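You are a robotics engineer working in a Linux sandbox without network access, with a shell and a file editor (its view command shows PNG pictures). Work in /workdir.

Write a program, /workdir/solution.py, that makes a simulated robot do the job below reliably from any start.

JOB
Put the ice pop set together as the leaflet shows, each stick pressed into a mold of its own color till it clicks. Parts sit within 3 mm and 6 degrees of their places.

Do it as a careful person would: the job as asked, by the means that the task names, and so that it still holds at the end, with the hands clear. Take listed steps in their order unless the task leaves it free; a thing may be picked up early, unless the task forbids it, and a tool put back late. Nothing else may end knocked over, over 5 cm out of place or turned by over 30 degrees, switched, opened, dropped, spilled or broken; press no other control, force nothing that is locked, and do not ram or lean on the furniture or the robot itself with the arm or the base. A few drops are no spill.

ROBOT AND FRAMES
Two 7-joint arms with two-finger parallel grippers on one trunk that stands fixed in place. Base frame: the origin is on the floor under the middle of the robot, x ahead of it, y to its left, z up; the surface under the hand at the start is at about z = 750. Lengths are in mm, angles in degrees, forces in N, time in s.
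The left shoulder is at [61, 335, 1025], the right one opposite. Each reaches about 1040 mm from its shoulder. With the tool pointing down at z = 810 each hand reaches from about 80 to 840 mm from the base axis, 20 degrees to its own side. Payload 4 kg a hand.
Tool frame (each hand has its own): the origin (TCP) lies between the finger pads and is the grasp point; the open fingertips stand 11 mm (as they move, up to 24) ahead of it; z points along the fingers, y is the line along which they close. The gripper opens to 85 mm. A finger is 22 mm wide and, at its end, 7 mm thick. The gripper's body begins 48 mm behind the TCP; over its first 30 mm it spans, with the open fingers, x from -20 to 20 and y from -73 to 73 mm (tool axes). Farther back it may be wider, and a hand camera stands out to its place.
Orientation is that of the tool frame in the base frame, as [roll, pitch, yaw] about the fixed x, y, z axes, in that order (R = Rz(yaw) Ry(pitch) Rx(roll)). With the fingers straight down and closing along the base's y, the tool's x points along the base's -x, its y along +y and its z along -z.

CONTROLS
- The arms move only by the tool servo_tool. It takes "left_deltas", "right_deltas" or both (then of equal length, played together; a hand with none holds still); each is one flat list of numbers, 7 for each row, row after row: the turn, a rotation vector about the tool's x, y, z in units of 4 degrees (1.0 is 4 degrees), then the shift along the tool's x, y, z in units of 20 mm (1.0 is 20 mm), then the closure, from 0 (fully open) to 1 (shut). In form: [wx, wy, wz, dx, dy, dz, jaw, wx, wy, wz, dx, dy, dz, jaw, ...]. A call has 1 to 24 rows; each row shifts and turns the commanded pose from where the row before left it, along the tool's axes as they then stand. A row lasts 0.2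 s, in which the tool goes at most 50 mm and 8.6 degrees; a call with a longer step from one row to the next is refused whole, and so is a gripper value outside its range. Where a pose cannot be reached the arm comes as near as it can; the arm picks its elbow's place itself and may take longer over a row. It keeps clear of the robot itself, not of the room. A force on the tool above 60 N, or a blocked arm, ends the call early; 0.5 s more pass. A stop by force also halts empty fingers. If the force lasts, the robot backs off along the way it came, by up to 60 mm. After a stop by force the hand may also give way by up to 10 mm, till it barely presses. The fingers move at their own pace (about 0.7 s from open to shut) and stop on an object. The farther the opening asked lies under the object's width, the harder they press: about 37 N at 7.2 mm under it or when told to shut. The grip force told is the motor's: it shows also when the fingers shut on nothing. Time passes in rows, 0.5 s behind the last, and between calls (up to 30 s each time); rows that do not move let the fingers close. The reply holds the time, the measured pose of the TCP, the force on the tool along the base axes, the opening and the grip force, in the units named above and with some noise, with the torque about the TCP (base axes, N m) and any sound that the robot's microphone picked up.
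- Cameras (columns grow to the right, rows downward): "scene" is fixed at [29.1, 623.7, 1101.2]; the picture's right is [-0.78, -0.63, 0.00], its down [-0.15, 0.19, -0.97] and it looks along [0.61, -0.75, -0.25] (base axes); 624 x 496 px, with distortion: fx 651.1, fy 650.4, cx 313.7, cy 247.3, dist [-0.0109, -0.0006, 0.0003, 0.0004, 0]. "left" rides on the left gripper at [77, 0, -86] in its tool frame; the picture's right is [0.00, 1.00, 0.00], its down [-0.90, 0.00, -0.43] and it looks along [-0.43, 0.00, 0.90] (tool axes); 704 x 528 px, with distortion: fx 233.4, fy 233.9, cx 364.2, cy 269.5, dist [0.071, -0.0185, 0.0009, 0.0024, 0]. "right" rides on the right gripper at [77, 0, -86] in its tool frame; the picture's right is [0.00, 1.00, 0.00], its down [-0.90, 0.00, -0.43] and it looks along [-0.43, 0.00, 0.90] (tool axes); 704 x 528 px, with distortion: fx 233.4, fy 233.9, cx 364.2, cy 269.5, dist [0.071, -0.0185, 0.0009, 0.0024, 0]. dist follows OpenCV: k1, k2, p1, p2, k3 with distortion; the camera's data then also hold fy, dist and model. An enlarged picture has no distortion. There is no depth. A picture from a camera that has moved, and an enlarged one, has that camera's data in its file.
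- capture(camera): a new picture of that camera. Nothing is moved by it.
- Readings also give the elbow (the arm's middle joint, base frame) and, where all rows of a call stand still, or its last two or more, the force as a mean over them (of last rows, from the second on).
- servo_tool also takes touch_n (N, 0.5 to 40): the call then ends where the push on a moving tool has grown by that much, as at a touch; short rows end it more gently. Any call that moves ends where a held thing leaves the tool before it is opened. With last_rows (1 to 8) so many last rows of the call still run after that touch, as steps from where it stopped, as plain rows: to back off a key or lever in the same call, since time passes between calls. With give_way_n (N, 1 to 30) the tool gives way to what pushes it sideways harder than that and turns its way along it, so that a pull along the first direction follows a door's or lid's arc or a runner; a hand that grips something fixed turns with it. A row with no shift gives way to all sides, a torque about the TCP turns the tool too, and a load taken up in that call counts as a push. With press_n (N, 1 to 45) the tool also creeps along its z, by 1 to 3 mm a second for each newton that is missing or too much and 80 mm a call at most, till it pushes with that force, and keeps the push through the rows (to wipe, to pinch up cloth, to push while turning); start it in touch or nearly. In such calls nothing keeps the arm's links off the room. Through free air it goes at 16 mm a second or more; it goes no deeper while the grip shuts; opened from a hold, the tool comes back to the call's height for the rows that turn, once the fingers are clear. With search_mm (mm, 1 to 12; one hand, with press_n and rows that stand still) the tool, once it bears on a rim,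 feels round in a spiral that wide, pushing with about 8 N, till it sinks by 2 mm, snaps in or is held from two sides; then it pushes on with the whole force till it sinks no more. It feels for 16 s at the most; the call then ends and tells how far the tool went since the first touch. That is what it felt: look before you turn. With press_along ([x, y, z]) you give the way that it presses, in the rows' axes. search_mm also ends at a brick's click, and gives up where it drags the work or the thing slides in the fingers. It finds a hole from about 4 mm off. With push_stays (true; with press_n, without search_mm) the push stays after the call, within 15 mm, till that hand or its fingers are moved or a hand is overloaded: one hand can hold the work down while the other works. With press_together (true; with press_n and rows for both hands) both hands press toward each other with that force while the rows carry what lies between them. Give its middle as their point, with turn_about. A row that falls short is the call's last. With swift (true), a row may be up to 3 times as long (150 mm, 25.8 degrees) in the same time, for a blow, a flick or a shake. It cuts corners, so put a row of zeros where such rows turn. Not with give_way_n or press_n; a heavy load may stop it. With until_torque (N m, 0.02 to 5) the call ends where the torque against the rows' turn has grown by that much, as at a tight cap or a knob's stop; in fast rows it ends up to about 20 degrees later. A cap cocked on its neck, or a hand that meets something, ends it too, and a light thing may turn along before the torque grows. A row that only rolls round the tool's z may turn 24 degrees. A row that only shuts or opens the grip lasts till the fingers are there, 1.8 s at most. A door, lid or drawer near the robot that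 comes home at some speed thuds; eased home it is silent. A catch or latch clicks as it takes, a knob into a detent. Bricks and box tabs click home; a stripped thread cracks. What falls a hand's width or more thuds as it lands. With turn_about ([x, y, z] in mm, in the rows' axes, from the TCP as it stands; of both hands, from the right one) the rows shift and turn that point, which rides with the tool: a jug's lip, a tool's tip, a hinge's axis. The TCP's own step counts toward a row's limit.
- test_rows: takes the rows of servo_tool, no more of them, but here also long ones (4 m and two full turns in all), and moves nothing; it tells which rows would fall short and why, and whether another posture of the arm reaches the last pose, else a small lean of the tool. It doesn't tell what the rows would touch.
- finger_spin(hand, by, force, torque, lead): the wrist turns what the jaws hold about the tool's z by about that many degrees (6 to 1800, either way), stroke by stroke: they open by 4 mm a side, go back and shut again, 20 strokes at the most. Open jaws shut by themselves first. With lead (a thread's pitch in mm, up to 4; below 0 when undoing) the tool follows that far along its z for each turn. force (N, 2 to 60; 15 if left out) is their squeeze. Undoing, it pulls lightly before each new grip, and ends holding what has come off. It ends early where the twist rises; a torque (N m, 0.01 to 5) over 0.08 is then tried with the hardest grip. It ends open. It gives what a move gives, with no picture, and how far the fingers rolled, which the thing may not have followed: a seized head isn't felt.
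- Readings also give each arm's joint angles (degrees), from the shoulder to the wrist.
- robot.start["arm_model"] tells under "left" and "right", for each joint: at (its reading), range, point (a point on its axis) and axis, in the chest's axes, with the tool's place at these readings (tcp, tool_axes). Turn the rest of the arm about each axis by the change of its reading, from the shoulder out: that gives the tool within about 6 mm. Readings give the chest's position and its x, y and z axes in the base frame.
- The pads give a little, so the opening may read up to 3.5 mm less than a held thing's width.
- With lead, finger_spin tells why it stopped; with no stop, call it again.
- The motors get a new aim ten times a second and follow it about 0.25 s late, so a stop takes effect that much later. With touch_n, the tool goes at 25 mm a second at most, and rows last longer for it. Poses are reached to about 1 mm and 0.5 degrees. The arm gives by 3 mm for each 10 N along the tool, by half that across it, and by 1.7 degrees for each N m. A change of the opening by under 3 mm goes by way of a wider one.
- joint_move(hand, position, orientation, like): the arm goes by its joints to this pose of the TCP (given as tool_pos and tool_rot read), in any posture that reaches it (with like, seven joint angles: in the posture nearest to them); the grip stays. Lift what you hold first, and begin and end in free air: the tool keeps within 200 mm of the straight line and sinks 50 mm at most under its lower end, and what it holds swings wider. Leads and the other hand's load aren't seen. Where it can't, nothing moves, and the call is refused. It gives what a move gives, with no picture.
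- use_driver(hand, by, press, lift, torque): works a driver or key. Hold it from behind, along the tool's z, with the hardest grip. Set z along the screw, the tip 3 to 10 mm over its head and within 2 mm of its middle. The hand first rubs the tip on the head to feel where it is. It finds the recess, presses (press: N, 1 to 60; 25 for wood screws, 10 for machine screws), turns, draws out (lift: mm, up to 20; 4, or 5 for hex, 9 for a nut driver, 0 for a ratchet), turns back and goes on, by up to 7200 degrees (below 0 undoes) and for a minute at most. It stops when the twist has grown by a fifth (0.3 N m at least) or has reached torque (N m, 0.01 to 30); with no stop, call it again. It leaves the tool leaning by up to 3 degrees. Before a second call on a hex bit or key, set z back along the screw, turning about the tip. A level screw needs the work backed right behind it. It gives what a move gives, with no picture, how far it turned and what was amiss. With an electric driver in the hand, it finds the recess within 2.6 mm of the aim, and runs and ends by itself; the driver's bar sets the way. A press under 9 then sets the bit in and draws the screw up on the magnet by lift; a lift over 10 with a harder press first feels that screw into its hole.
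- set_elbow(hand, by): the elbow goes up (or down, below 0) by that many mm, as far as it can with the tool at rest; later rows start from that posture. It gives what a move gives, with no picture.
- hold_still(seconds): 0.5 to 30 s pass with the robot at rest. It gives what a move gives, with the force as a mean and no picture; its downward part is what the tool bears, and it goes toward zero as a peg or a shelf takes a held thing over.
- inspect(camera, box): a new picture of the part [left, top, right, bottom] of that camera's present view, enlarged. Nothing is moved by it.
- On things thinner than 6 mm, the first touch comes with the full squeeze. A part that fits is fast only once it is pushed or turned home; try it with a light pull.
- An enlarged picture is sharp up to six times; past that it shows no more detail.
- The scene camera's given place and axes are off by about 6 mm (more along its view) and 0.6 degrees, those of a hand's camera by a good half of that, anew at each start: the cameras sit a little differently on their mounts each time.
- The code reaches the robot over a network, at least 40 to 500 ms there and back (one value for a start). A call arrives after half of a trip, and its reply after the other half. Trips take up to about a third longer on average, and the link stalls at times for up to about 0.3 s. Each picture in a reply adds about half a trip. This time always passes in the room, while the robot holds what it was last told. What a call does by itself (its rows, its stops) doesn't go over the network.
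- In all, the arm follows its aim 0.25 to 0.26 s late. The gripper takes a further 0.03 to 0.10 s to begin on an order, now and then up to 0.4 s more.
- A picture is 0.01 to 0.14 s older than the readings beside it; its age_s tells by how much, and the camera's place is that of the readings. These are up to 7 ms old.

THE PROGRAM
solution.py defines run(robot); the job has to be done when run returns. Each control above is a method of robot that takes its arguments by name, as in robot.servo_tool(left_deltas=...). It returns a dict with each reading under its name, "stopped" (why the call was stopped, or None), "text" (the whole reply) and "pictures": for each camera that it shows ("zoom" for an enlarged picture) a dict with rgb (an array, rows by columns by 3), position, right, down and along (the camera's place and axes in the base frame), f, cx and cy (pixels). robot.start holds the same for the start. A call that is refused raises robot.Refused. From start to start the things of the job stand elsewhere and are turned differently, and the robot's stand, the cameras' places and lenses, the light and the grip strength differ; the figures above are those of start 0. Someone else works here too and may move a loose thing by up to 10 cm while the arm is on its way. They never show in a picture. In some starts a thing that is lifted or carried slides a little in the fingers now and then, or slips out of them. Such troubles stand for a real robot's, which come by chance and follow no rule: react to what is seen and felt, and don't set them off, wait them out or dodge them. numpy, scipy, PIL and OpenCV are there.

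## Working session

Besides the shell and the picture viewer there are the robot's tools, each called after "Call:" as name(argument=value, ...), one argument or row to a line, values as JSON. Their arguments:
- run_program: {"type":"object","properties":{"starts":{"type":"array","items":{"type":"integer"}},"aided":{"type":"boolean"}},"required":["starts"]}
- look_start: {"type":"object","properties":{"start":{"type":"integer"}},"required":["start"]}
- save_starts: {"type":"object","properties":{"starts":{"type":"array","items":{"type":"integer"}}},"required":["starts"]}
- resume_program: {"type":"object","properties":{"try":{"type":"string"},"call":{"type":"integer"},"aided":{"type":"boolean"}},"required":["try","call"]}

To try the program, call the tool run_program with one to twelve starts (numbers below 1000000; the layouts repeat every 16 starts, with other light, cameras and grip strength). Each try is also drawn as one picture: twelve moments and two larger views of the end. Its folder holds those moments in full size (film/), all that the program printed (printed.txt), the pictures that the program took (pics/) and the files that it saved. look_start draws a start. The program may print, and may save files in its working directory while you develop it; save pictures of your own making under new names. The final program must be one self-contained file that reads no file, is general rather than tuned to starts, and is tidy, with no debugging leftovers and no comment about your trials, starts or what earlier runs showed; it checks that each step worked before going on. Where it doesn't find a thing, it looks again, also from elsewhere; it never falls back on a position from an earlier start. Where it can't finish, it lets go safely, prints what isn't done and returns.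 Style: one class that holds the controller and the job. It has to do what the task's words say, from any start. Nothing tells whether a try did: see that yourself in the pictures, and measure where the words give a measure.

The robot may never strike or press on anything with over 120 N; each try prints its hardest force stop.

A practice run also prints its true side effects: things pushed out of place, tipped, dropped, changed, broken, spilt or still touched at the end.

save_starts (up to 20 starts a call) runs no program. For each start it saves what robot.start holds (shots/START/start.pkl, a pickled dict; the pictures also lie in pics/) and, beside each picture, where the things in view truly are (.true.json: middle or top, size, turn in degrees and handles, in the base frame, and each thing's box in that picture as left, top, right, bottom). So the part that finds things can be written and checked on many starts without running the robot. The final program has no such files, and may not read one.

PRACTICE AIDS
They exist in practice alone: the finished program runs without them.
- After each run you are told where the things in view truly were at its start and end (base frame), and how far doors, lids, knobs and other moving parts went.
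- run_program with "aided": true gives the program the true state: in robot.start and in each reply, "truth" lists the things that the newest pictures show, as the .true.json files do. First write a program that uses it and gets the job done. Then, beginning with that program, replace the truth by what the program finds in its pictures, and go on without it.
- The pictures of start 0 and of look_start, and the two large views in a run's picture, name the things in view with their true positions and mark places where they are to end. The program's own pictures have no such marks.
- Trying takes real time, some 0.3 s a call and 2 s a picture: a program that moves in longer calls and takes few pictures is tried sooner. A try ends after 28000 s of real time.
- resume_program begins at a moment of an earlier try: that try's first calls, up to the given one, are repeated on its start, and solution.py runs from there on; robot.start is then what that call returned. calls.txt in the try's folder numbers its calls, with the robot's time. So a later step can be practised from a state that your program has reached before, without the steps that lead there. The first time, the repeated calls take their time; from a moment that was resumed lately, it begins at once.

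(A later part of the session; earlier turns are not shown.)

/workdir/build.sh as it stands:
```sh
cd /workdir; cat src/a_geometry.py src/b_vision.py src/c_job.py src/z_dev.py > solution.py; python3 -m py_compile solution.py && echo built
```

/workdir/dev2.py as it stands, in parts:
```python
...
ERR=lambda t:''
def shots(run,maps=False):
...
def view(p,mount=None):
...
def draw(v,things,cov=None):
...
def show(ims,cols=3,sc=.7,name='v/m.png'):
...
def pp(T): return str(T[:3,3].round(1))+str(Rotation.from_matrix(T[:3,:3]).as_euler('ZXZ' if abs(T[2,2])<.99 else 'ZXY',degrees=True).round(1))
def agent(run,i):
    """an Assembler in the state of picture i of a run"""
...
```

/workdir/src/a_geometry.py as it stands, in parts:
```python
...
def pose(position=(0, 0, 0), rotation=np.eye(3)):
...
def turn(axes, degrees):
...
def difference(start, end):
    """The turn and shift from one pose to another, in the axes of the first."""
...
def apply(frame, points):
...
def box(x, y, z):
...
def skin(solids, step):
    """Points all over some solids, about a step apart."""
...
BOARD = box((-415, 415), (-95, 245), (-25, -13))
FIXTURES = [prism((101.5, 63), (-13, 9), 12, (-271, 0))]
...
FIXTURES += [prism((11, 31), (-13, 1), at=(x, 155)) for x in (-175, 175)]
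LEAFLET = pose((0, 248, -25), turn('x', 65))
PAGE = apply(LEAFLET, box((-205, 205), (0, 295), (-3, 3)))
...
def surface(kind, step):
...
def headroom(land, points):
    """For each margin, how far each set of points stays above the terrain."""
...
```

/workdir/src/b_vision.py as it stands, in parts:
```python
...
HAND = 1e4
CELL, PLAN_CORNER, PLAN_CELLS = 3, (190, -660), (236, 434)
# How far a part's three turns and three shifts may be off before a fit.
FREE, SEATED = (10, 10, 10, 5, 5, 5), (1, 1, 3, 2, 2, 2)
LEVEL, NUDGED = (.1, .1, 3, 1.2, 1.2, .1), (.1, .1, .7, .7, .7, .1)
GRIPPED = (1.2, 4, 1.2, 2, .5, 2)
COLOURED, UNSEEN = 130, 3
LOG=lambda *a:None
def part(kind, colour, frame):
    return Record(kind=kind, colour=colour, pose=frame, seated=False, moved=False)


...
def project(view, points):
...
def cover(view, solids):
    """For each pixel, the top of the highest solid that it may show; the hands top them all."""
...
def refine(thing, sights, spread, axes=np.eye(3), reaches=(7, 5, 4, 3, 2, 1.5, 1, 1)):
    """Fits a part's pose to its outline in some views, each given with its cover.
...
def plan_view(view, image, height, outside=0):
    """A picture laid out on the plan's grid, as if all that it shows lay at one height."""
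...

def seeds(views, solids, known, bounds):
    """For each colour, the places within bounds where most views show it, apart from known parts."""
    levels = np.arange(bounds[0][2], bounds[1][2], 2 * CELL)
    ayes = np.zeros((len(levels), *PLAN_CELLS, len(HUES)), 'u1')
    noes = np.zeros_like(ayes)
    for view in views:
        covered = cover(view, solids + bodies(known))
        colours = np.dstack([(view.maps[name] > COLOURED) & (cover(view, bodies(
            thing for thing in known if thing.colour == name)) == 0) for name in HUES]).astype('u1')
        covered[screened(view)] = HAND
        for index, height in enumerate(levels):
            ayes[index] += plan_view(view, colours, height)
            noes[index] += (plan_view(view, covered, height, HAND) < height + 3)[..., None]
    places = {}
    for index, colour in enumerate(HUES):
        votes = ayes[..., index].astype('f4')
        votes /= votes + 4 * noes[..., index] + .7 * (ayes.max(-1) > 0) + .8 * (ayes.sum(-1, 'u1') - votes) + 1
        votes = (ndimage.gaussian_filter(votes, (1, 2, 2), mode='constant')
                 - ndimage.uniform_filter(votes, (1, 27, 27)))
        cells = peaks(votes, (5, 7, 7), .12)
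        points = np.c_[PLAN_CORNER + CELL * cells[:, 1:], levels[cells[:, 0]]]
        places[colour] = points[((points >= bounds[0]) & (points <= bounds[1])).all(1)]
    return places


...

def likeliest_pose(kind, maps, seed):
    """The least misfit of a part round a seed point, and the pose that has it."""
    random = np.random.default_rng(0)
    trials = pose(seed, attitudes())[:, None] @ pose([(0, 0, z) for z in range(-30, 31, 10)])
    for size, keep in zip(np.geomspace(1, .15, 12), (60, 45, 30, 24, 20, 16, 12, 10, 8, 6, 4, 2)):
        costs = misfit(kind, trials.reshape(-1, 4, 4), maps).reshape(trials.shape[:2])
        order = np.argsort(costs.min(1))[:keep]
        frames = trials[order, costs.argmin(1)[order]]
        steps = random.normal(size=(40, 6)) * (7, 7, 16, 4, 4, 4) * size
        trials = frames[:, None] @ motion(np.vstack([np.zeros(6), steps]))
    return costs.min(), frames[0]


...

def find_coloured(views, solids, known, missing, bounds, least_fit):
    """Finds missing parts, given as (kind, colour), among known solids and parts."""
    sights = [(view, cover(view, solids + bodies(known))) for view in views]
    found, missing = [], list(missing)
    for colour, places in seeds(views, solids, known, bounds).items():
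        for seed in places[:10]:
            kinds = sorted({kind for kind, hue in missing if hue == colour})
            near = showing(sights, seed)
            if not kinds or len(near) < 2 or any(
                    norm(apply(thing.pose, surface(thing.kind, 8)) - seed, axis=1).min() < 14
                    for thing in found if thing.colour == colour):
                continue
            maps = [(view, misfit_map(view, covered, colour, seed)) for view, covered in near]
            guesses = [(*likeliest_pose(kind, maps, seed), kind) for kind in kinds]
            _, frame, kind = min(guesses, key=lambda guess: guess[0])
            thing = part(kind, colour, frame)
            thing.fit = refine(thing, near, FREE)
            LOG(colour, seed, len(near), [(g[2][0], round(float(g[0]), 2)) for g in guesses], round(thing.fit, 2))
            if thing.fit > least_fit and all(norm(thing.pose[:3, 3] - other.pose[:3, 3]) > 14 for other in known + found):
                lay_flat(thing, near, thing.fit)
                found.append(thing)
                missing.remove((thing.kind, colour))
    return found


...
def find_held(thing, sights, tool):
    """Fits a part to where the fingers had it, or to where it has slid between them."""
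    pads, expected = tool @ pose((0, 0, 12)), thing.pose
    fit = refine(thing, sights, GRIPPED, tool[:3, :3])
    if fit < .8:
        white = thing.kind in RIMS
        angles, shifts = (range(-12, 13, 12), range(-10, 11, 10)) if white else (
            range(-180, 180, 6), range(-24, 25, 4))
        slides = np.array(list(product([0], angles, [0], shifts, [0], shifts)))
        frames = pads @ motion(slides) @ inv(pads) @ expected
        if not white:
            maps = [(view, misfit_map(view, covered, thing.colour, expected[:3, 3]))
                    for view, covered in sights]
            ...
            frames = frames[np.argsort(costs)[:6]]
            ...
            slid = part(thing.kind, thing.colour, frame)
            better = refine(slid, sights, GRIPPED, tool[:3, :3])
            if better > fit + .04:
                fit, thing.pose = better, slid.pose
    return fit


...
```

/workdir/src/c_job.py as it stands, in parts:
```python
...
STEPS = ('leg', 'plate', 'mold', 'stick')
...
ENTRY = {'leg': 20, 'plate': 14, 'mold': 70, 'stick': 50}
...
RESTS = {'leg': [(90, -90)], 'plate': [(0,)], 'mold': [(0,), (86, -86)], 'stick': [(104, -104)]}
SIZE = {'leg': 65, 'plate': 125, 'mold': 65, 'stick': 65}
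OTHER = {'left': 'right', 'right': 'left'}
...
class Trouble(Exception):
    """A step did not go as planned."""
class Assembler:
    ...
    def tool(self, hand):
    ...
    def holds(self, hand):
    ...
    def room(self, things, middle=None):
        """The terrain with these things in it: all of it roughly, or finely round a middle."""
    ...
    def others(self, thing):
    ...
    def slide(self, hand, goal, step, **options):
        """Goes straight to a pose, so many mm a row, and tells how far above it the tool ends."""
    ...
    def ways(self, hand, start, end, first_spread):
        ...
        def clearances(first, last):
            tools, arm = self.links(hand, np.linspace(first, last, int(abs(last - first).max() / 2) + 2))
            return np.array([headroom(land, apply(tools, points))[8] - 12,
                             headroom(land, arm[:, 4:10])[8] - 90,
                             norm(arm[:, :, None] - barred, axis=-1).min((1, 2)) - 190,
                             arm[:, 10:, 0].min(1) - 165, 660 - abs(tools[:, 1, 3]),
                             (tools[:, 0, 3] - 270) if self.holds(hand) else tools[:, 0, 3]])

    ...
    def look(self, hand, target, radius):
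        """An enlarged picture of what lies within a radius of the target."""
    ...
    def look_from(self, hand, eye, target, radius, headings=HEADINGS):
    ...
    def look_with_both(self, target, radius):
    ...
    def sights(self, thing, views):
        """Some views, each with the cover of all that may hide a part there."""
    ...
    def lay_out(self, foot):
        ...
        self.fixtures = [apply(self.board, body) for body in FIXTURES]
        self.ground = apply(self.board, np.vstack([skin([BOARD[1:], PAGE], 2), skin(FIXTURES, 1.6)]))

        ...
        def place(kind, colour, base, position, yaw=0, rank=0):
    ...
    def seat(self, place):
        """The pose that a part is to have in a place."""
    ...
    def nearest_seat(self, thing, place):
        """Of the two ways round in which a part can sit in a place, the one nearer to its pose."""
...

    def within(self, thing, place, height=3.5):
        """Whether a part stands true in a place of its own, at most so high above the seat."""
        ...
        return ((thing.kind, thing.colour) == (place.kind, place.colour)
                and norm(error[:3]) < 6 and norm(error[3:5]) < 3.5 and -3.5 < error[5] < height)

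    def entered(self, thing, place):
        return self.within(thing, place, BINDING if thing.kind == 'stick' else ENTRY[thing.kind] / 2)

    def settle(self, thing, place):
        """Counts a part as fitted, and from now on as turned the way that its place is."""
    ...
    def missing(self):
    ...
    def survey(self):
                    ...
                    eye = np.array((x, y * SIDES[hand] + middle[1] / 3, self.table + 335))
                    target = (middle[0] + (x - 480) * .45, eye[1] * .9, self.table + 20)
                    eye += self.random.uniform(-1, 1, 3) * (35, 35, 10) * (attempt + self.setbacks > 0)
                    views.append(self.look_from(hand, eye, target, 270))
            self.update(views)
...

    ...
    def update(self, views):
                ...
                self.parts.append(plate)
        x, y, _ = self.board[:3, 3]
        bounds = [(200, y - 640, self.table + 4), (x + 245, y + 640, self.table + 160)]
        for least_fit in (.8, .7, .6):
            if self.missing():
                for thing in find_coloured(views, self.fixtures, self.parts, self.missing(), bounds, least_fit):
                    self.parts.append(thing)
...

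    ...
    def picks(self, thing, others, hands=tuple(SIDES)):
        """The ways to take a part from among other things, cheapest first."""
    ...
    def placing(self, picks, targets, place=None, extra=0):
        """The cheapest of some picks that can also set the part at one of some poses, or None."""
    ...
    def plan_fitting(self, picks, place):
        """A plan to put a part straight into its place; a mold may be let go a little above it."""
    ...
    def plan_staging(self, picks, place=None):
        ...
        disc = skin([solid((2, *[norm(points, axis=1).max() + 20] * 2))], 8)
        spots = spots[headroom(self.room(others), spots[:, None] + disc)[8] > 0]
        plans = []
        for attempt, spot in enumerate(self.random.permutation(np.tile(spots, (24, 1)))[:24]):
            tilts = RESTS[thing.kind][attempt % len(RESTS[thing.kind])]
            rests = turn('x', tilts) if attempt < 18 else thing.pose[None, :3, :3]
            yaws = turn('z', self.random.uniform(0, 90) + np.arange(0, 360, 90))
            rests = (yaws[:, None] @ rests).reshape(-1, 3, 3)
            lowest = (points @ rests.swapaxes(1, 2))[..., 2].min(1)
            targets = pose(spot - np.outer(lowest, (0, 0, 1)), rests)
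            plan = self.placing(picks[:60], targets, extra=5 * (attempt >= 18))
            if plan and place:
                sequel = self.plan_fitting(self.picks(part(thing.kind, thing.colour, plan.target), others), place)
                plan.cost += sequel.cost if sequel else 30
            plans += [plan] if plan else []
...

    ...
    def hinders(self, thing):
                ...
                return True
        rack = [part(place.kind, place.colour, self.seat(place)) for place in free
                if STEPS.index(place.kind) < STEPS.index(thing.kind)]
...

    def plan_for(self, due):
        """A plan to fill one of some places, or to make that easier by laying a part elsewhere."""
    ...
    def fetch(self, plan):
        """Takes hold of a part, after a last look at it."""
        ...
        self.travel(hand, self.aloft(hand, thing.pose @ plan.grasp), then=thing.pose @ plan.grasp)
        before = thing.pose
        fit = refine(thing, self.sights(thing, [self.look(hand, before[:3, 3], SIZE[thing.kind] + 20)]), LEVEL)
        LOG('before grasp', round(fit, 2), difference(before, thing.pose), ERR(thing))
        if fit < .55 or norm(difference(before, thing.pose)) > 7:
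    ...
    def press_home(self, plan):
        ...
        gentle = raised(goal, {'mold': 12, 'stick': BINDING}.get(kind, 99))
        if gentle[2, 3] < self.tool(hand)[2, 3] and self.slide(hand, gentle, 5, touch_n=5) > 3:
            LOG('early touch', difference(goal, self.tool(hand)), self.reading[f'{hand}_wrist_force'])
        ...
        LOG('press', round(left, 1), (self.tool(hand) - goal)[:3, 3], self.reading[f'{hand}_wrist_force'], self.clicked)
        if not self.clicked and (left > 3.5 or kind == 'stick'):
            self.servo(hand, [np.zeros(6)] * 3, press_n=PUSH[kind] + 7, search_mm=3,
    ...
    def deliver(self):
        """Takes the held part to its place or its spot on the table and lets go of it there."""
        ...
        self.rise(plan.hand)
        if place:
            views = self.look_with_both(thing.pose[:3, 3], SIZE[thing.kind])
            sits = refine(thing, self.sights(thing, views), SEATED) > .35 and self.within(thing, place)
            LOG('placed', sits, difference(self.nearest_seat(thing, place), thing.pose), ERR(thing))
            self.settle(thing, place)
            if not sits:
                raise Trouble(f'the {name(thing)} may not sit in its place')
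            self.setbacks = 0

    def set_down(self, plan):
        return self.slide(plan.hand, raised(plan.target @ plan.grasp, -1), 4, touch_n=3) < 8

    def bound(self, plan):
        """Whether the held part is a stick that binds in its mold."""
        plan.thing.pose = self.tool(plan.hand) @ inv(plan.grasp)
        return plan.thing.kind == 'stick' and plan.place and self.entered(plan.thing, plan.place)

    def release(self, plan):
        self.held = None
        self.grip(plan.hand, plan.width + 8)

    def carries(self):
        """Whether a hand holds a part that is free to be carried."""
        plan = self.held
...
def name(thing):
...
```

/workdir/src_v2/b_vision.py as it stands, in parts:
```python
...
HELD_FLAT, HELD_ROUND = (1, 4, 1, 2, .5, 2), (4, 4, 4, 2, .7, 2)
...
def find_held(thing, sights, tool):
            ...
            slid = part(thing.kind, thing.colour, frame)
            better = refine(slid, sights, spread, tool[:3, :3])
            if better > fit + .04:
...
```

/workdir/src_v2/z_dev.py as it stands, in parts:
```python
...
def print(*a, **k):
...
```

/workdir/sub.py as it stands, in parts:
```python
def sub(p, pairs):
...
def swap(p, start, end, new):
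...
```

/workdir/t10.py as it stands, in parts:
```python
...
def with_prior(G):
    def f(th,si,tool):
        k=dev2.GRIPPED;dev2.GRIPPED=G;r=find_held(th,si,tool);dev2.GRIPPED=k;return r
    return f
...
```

```bash
cd /workdir; cat > v4.py <<'EOF'
import dev2
from dev2 import *
dev2.PLAN_CORNER=(0,-1000);dev2.PLAN_CELLS=(340,670)
S=shots('012_start7');tot=0;cnt=0
for p in S[0:4]+S[13:25]+S[131:167]:
    v=view(p);cov=cover(v,[]);ok=(plan_view(v,cov,750,HAND)<1).astype('f4')
    g=np.stack(np.meshgrid(np.arange(340)*3.,np.arange(670)*3.-1000,750,indexing='ij'),-1)[:,:,0]
    ok*=((g-v.pose[:3,3])@v.pose[:3,2]>50)
    tot=tot+ok[...,None]*plan_view(v,v.rgb,750);cnt=cnt+ok
im=(tot/(cnt[...,None]+1e-6)).astype('u1')[::-1,::-1].copy();im=cv2.resize(im,None,fx=2,fy=2)
for x in range(0,1000,100): cv2.putText(im,str(x),(2,int((1020-x)/1.5)),0,.5,(255,0,255));cv2.line(im,(40,int((1020-x)/1.5)),(60,int((1020-x)/1.5)),(255,0,255))
for y in range(-900,1000,100): cv2.putText(im,str(y),(int((1010-y)/1.5),15),0,.45,(255,0,255))
cv2.imwrite('v/m.png',im[...,::-1])
EOF
python3 v4.py
```

```text
(no output)
```

View /workdir/v/m.png

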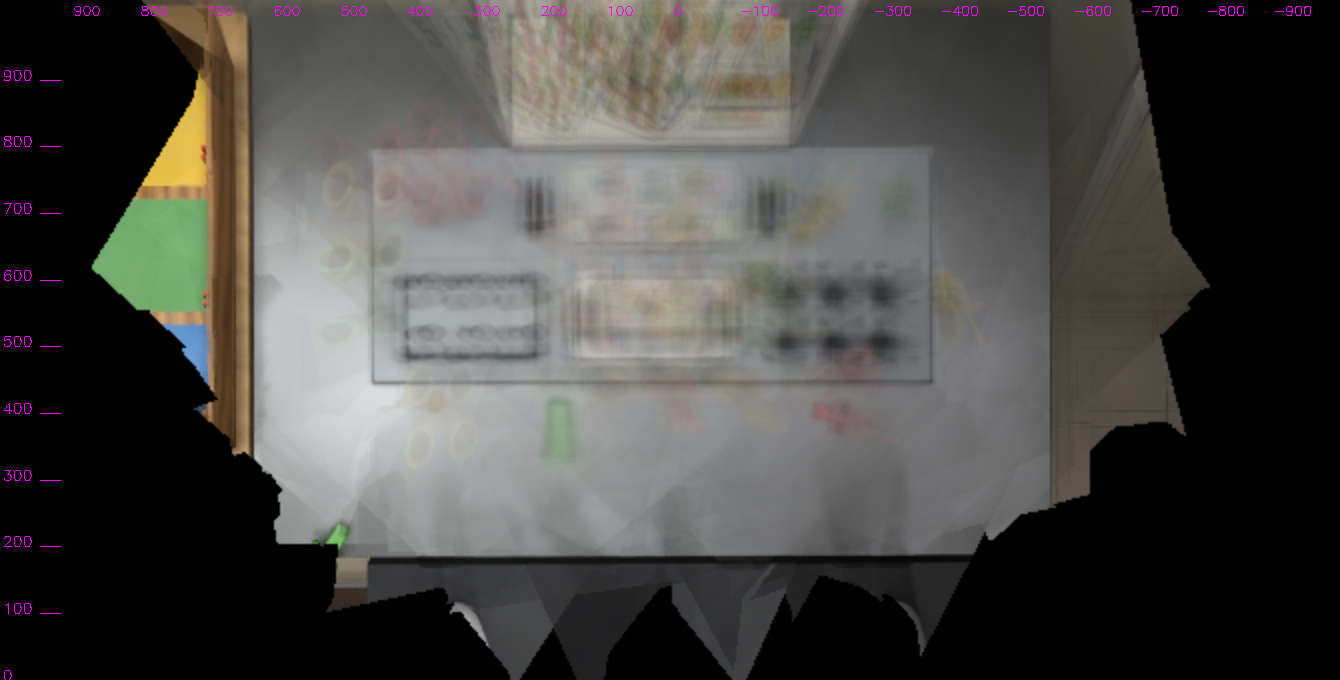

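```bash
cd /workdir; cat > v5.py <<'EOF'
from dev2 import *
for run in ('012_start12','012_start4'):
    S=shots(run);seen={}
    for p in S:
        for t in p['truth']:
            if 'ice pop' not in t['name'] and 'leg' not in t['name'] and 'plate' not in t['name']: seen[(t['name'],tuple(t['centre']))]=t
    print(run,S[20]['board'][:3,3]);[print(t) for t in seen.values()]
S=shots('012_start12');a=agent('012_start12',60);p=S[60];print(pp(p['tool']))
v=view(S[60]);w=[view(S[i]) for i in (17,18,23,24,65,66,71,72)];w=[x for x in w if x.hand=='left'][:4]
ims=[]
for x in [v]+w:
    im=draw(x,[])
    for z,c in ((-25,(255,0,255)),(30,(0,255,255)),(55,(255,0,0))):
        u,d=project(x,apply(a.board,np.array([(-600,y,z) for y in range(-200,300,10)])))
        for q in u[d>30]:
            if abs(q).max()<3000: cv2.circle(im,tuple(q.astype(int)),2,c,-1)
    ims.append(im)
show(ims)
EOF
python3 v5.py
```

```text
012_start12 [538.   79.9 774.9]
{'name': 'grey prep board', 'centre': [613.0, 80.0, 779.0], 'size': [840.0, 340.0, 58.0], 'yaw': -90.0, 'tilt': 0, 'foot_top_z': [750.0, 808.0]}
{'name': 'tray divider', 'centre': [388.0, 841.0, 788.0], 'size': [254.0, 6.0, 64.0], 'yaw': -90.0, 'tilt': 0, 'foot_top_z': [756.0, 820.0]}
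{'name': 'linen tray', 'centre': [633.0, 841.0, 775.0], 'size': [272.0, 572.0, 50.0], 'yaw': -90.0, 'tilt': 0, 'foot_top_z': [750.0, 800.0]}
{'name': 'tray divider', 'centre': [423.0, 841.0, 788.0], 'size': [254.0, 6.0, 64.0], 'yaw': -90.0, 'tilt': 0, 'foot_top_z': [756.0, 820.0]}
012_start4 [588.2 -69.8 774.3]
{'name': 'grey prep board', 'centre': [663.0, -70.0, 779.0], 'size': [840.0, 340.0, 58.0], 'yaw': -90.0, 'tilt': 0, 'foot_top_z': [750.0, 808.0]}
{'name': 'tray divider', 'centre': [438.0, 691.0, 788.0], 'size': [254.0, 6.0, 64.0], 'yaw': -90.0, 'tilt': 0, 'foot_top_z': [756.0, 820.0]}
{'name': 'tray divider', 'centre': [473.0, 691.0, 788.0], 'size': [254.0, 6.0, 64.0], 'yaw': -90.0, 'tilt': 0, 'foot_top_z': [756.0, 820.0]}
[484.1 588.8 910.8][ 27.5 121.9  78.5]
```

View /workdir/v/m.png

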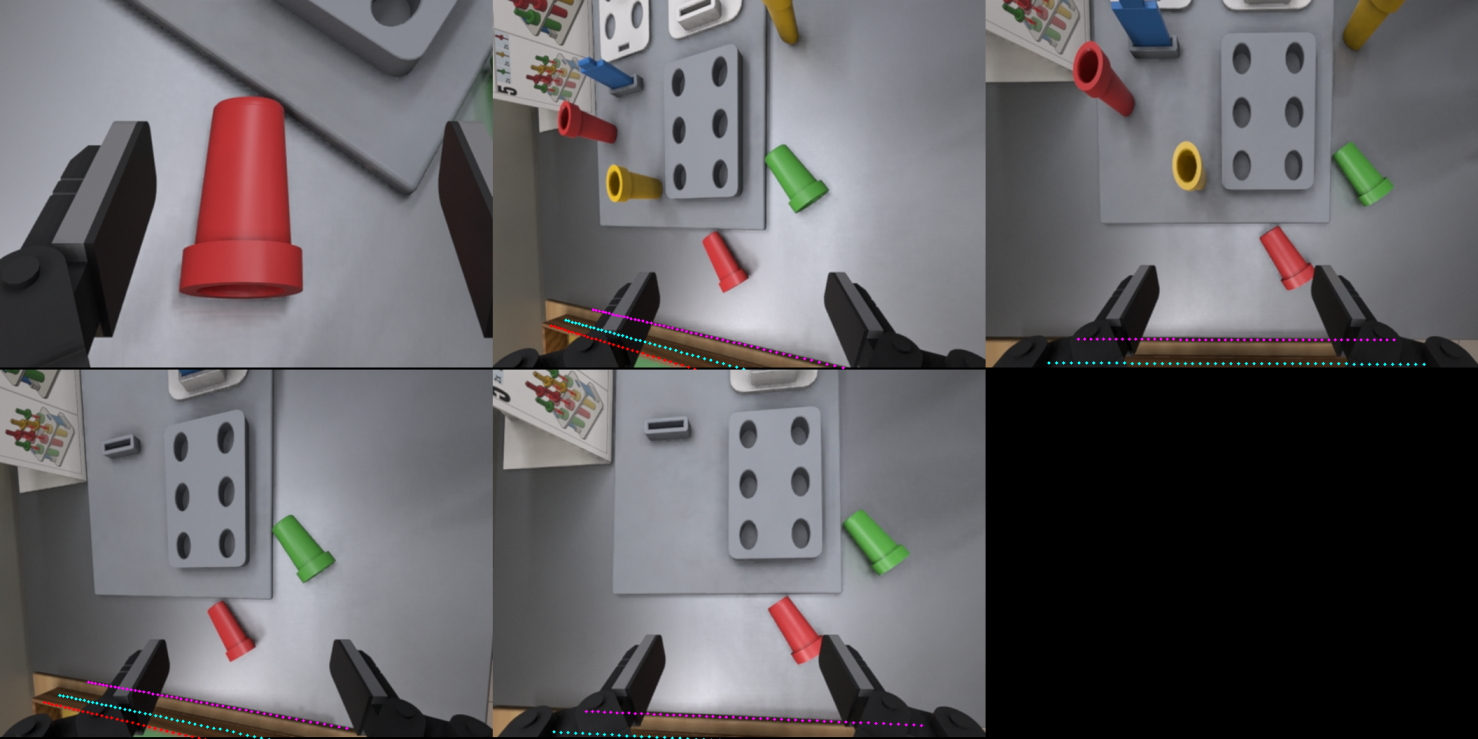

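```bash
cd /workdir; cat > e.py <<'EOF'
from sub import *
A='src/a_geometry.py';B='src/b_vision.py';C='src/c_job.py'
sub(A,[("LEAFLET = pose(","# Other things stand beyond the left end of the work area.\nCLUTTER = box((-900, -620), (-200, 390), (45, 47))\nLEAFLET = pose(")])
sub(B,[
("CELL, PLAN_CORNER, PLAN_CELLS = 3, (190, -660), (236, 434)","CELL, PLAN_CORNER, PLAN_CELLS = 3, (150, -720), (240, 480)"),
("FREE, SEATED = (10, 10, 10, 5, 5, 5), (1, 1, 3, 2, 2, 2)\n","FREE, SEATED, PLACED = (10, 10, 10, 5, 5, 5), (1, 1, 3, 2, 2, 2), (1, 1, 8, 2, 2, 2)\n"),
("GRIPPED = (1.2, 4, 1.2, 2, .5, 2)\n","HELD_FLAT, HELD_ROUND = (1.2, 4, 1.2, 2, .5, 2), (4, 4, 4, 2, .5, 2)\n"),
("    fit = refine(thing, sights, GRIPPED, tool[:3, :3])\n","    spread = HELD_ROUND if thing.kind == 'mold' else HELD_FLAT\n    fit = refine(thing, sights, spread, tool[:3, :3])\n"),
("refine(slid, sights, GRIPPED,","refine(slid, sights, spread,"),
("if better > fit + .04:","if better > fit + .06:"),
("seated=False, moved=False)","seated=False, moved=False, turned=False)"),
("def likeliest_pose(kind, maps, seed):\n    \"\"\"The least misfit of a part round a seed point, and the pose that has it.\"\"\"\n    random = np.random.default_rng(0)\n",
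 "def likeliest_pose(kind, maps, seed, floor):\n    \"\"\"The least misfit of a part round a seed point and above a floor, and the pose that has it.\"\"\"\n    random, half = np.random.default_rng(0), surface(kind, 8)[:, 2].max()\n"),
("reshape(trials.shape[:2])\n","reshape(trials.shape[:2])\n        costs += np.maximum(floor - 3 - trials[..., 2, 3] + half * abs(trials[..., 2, 2]), 0) / 5\n"),
("def seeds(views, solids, known, bounds):\n    \"\"\"For each colour, the places within bounds where most views show it, apart from known parts.\"\"\"\n    levels = np.arange(bounds[0][2], bounds[1][2], 2 * CELL)\n",
 "def seeds(views, solids, known, board):\n    \"\"\"For each colour, the places on the table where most views show it, apart from known parts.\"\"\"\n    levels = board[2, 3] + np.arange(-21, 135, 2 * CELL)\n"),
("        places[colour] = points[((points >= bounds[0]) & (points <= bounds[1])).all(1)]\n",
 "        x, y, _ = apply(inv(board), points).T\n        places[colour] = points[(abs(x) < 615) & (y < 245)]\n"),
("def find_coloured(views, solids, known, missing, bounds, least_fit):","def find_coloured(views, solids, known, missing, board, least_fit):"),
("seeds(views, solids, known, bounds).items()","seeds(views, solids, known, board).items()"),
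("            guesses = [(*likeliest_pose(kind, maps, seed), kind) for kind in kinds]\n",
 "            x, y, _ = apply(inv(board), seed[None])[0]\n            floor = board[2, 3] - (13 if abs(x) < 365 and -45 < y < 195 else 25)\n            guesses = [(*likeliest_pose(kind, maps, seed, floor), kind) for kind in kinds]\n"),
])
sub(C,[
("        x, y, _ = self.board[:3, 3]\n        bounds = [(200, y - 640, self.table + 4), (x + 245, y + 640, self.table + 160)]\n",""),
("self.missing(), bounds, least_fit)","self.missing(), self.board, least_fit)"),
("skin([BOARD[1:], PAGE], 2), skin(FIXTURES, 1.6)]))","skin([BOARD[1:], PAGE], 2), skin([CLUTTER], 6),\n                                                   skin(FIXTURES, 1.6)]))"),
("""                             arm[:, 10:, 0].min(1) - 165, 660 - abs(tools[:, 1, 3]),
                             (tools[:, 0, 3] - 270) if self.holds(hand) else tools[:, 0, 3]])""",
"""                             arm[:, 10:, 0].min(1) - 165, 660 - abs(tools[:, 1, 3]),
                             over_table if self.holds(hand) else tools[:, 0, 3]])"""),
("            return np.array([headroom(land, apply(tools, points))[8] - 12,\n",
 "            x, y, _ = (tools[:, :3, 3] - self.board[:3, 3]).T\n            over_table = np.minimum(x + 240, 480 - abs(y))\n            return np.array([headroom(land, apply(tools, points))[8] - 12,\n"),
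("    def within(self, thing, place, height=3.5):","    def within(self, thing, place, height=3.5, angle=6):"),
("norm(error[:3]) < 6 and","norm(error[:3]) < angle and"),
("else ENTRY[thing.kind] / 2)","else ENTRY[thing.kind] / 2, 10)"),
("""                    target = (middle[0] + (x - 480) * .45, eye[1] * .9, self.table + 20)
""","""                    ahead = x - 50 if attempt == 1 else middle[0] + (x - 480) * .45
                    target = (ahead, eye[1] * (1.05 if attempt else .9), self.table + 20)
"""),
("views.append(self.look_from(hand, eye, target, 270))","views.append(self.look_from(hand, eye, target, 330 if attempt else 270))"),
("(left > 3.5 or kind == 'stick')","(left > 5 or kind == 'stick')"),("else 4)\n","else 5)\n"),
("        if gentle[2, 3] < self.tool(hand)[2, 3] and self.slide(","        if (kind == 'mold' or gentle[2, 3] < self.tool(hand)[2, 3]) and self.slide("),
("""        before = thing.pose
        fit = refine(thing, self.sights(thing, [self.look(hand, before[:3, 3], SIZE[thing.kind] + 20)]), LEVEL)
""","""        before, views = thing.pose, []
        for camera in (hand, OTHER[hand]):
            views.append(self.look(camera, before[:3, 3], SIZE[thing.kind] + 20))
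            thing.pose = before
            fit = refine(thing, self.sights(thing, views), LEVEL)
            if fit > .7:
                break
"""),
])
swap(C,"        if place:\n            views = self.look_with_both(thing.pose[:3, 3], SIZE","    def set_down(",'''        if place:
            self.confirm(thing, place)

    def confirm(self, thing, place):
        """Checks by sight that a part sits in its place; a mold that sits askew is turned straight."""
        views = self.look_with_both(thing.pose[:3, 3], SIZE[thing.kind])
        fit = refine(thing, self.sights(thing, views), PLACED)
        twist = abs(difference(self.nearest_seat(thing, place), thing.pose)[2])
        LOG('placed', fit, difference(self.nearest_seat(thing, place), thing.pose), ERR(thing))
        if thing.kind == 'mold' and twist > 3 and fit > .7 and self.entered(thing, place) and not thing.turned:
            thing.turned = True
            plan = self.plan_fitting(self.picks(thing, self.others(thing)), place)
            LOG('askew', plan and (plan.cost, plan.width))
            if plan:
                self.fetch(plan)
                return self.deliver()
        sits = fit > .35 and self.within(thing, place)
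        self.settle(thing, place)
        if not sits:
            raise Trouble(f'the {name(thing)} may not sit in its place')
        self.setbacks = 0

''')
swap(C,"        spots = spots[headroom(self.room(others)","            if plan and place:",'''        spots = spots[headroom(self.room(others), spots[:, None] + disc)[8] > 0]
        spots, plans = np.tile(spots, (24, 1)), []
        order = norm(spots - thing.pose[:3, 3], axis=1) * self.random.uniform(.1, 1, len(spots)) ** .5
        for attempt, spot in enumerate(spots[np.argsort(order)[:24]]):
            tilts = RESTS[thing.kind][attempt % len(RESTS[thing.kind])]
            rests = turn('x', tilts) if attempt < 18 else thing.pose[None, :3, :3]
            yaws = turn('z', self.random.uniform(0, 90) + np.arange(0, 360, 90))
            rests = (yaws[:, None] @ rests).reshape(-1, 3, 3)
            lowest = (points @ rests.swapaxes(1, 2))[..., 2].min(1)
            targets = pose(spot - np.outer(lowest, (0, 0, 1)), rests)
            turning = np.array([norm(difference(thing.pose, target)[:3]) for target in targets])
            plan = self.placing(picks[:60], targets, extra=turning / 150 + 5 * (attempt >= 18))
''')
swap(C,"        rack = [part(place.kind","    def plan_for(",'''        step, near = STEPS.index(thing.kind), abs(difference(self.parts[0].pose, thing.pose)[3:5]) < (240, 140)
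        if step < 2 or not near.all() or not free or STEPS.index(free[0].kind) >= step:
            return False
        rack = [part(place.kind, place.colour, self.seat(place)) for place in self.places
                if STEPS.index(place.kind) <= step]
        return not any(pick.cost < 10 and pick.width > 6 for pick in self.picks(thing, self.parts[:1] + rack))

''')
sub('t10.py',[("k=dev2.GRIPPED;dev2.GRIPPED=G;r=find_held(th,si,tool);dev2.GRIPPED=k;return r","k=dev2.HELD_ROUND;dev2.HELD_ROUND=G;r=find_held(th,si,tool);dev2.HELD_ROUND=k;return r")])
EOF
python3 e.py && sh build.sh && python3 t7.py 012_start{3,4,7,10,11,12,13,14,15} & 
cd /workdir; sleep 3; python3 t6.py 012_start7 26; wait
```

```text
built
green stick [ 576. -131.  780.] right 22.0 14.0 cost 2.0 tilt [1. 1.] [313. -71. 767.] STAGE 3.2
blue leg [538. 138. 847.] right 8 14 cost 5.7 tilt [15. 15.] [312. 279. 791.] STAGE 7.9
blue leg [312. 279. 791.] right 8 14 cost 0.4 tilt [0. 0.] [537. 138. 810.]  4.3
blue leg [692. 206. 804.] left 8 14 cost 0.5 tilt [0. 0.] [538. -78. 810.]  1.4
white plate [697.  31. 776.] left 10 14 cost 0.4 tilt [15. 15.] [538.  30. 852.]  1.3
red mold [696. 287. 806.] left 50.8 14.0 cost 1.7 tilt [1. 0.] [506.  30. 817.]  4.3
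yellow mold [417. 354. 794.] left 50.8 14.0 cost 1.7 tilt [1. 0.] [570.  30. 818.]  1.6
green mold [547. 439. 805.] left 30.6 14.0 cost 1.2 tilt [1. 0.] [505.  94. 817.]  3.9
yellow mold [626. 436. 804.] left 30.6 14.0 cost 1.2 tilt [4. 0.] [506. -34. 817.]  2.1
red mold [686. 348. 806.] left 30.6 14.0 cost 1.2 tilt [0. 0.] [569.  94. 817.]  1.4
green mold [378. 168. 764.] right 50.8 14.0 cost 5.8 tilt [28. 60.] [570. -34. 841.]  0.7
yellow stick [ 685. -207.  780.] right 22.0 7.0 cost 2.5 tilt [29. 75.] [569.  31. 859.]  3.3
green stick [313. -71. 767.] left 22.0 14.0 cost 3.3 tilt [44. 60.] [570. -33. 859.]  1.8
red stick [ 391. -258.  768.] left 22.0 7.0 cost 6.3 tilt [2. 1.] [ 314. -271.  767.] STAGE 4.5
red stick [ 314. -271.  767.] right 22.0 14.0 cost 3.7 tilt [44. 60.] [569.  95. 858.]  1.0
green stick [ 690. -330.  779.] right 22.0 14.0 cost 4.5 tilt [1. 1.] [ 313. -121.  767.] STAGE 8.9
green stick [ 313. -121.  767.] right 22.0 14.0 cost 1.8 tilt [29. 75.] [505.  94. 858.]  1.4
red stick [ 459. -256.  780.] right 12.2 14.0 cost 6.3 tilt [29. 29.] [ 314. -171.  767.] STAGE 4.9
red stick [ 314. -171.  767.] right 22.0 14.0 cost 2.8 tilt [14. 90.] [505.  30. 858.]  1.3
yellow stick [ 558. -407.  770.] right 12.2 14.0 cost 8.8 tilt [27.  1.] [ 314. -221.  767.] STAGE 5.3
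yellow stick [ 314. -221.  767.] left 22.0 14.0 cost 3.5 tilt [14. 90.] [506. -34. 858.]  0.8
left: []
012_start3 n 14 mean [-0.1  0.1  0.3] max [0.7 0.6 0.9] minfit 0.94 t 14 []
012_start4 n 14 mean [ 0.3  0.  -0.3] max [1.1 1.5 2.4] minfit 0.82 t 11 [('blue leg', '0.88', array([ 1.1,  1.5, -2.4]), 1)]
012_start7 n 14 mean [-0.2  0.7  0.7] max [1.  1.5 1.3] minfit 0.87 t 11 []
012_start10 n 14 mean [-0.1 -0.  -0.1] max [0.6 0.6 1.3] minfit 0.86 t 12 []
012_start11 n 14 mean [-0.2  0.4  0.3] max [1.2 2.1 2.4] minfit 0.75 t 22 [('red stick', '0.75', array([ 1. , -0.7,  0.1]), 1), ('yellow stick', '0.79', array([0.3, 1. , 1.4]), 0), ('green stick', '0.79', array([ 0.5, -0.1, -0.4]), 0), ('blue leg', '0.76', array([ 0.2,  2.1, -1.2]), 1)]
012_start12 n 14 mean [ 0.4 -0.2  0.2] max [1.1 0.9 0.9] minfit 0.90 t 12 []
012_start13 n 14 mean [ 0.2  0.2 -0.1] max [0.6 0.9 1.1] minfit 0.90 t 12 []
012_start14 n 14 mean [ 0.2  0.1 -0. ] max [0.7 0.8 1.1] minfit 0.85 t 10 []
012_start15 n 14 mean [0.5 0.1 0.1] max [1.3 1.5 1.2] minfit 0.82 t 11 []
```

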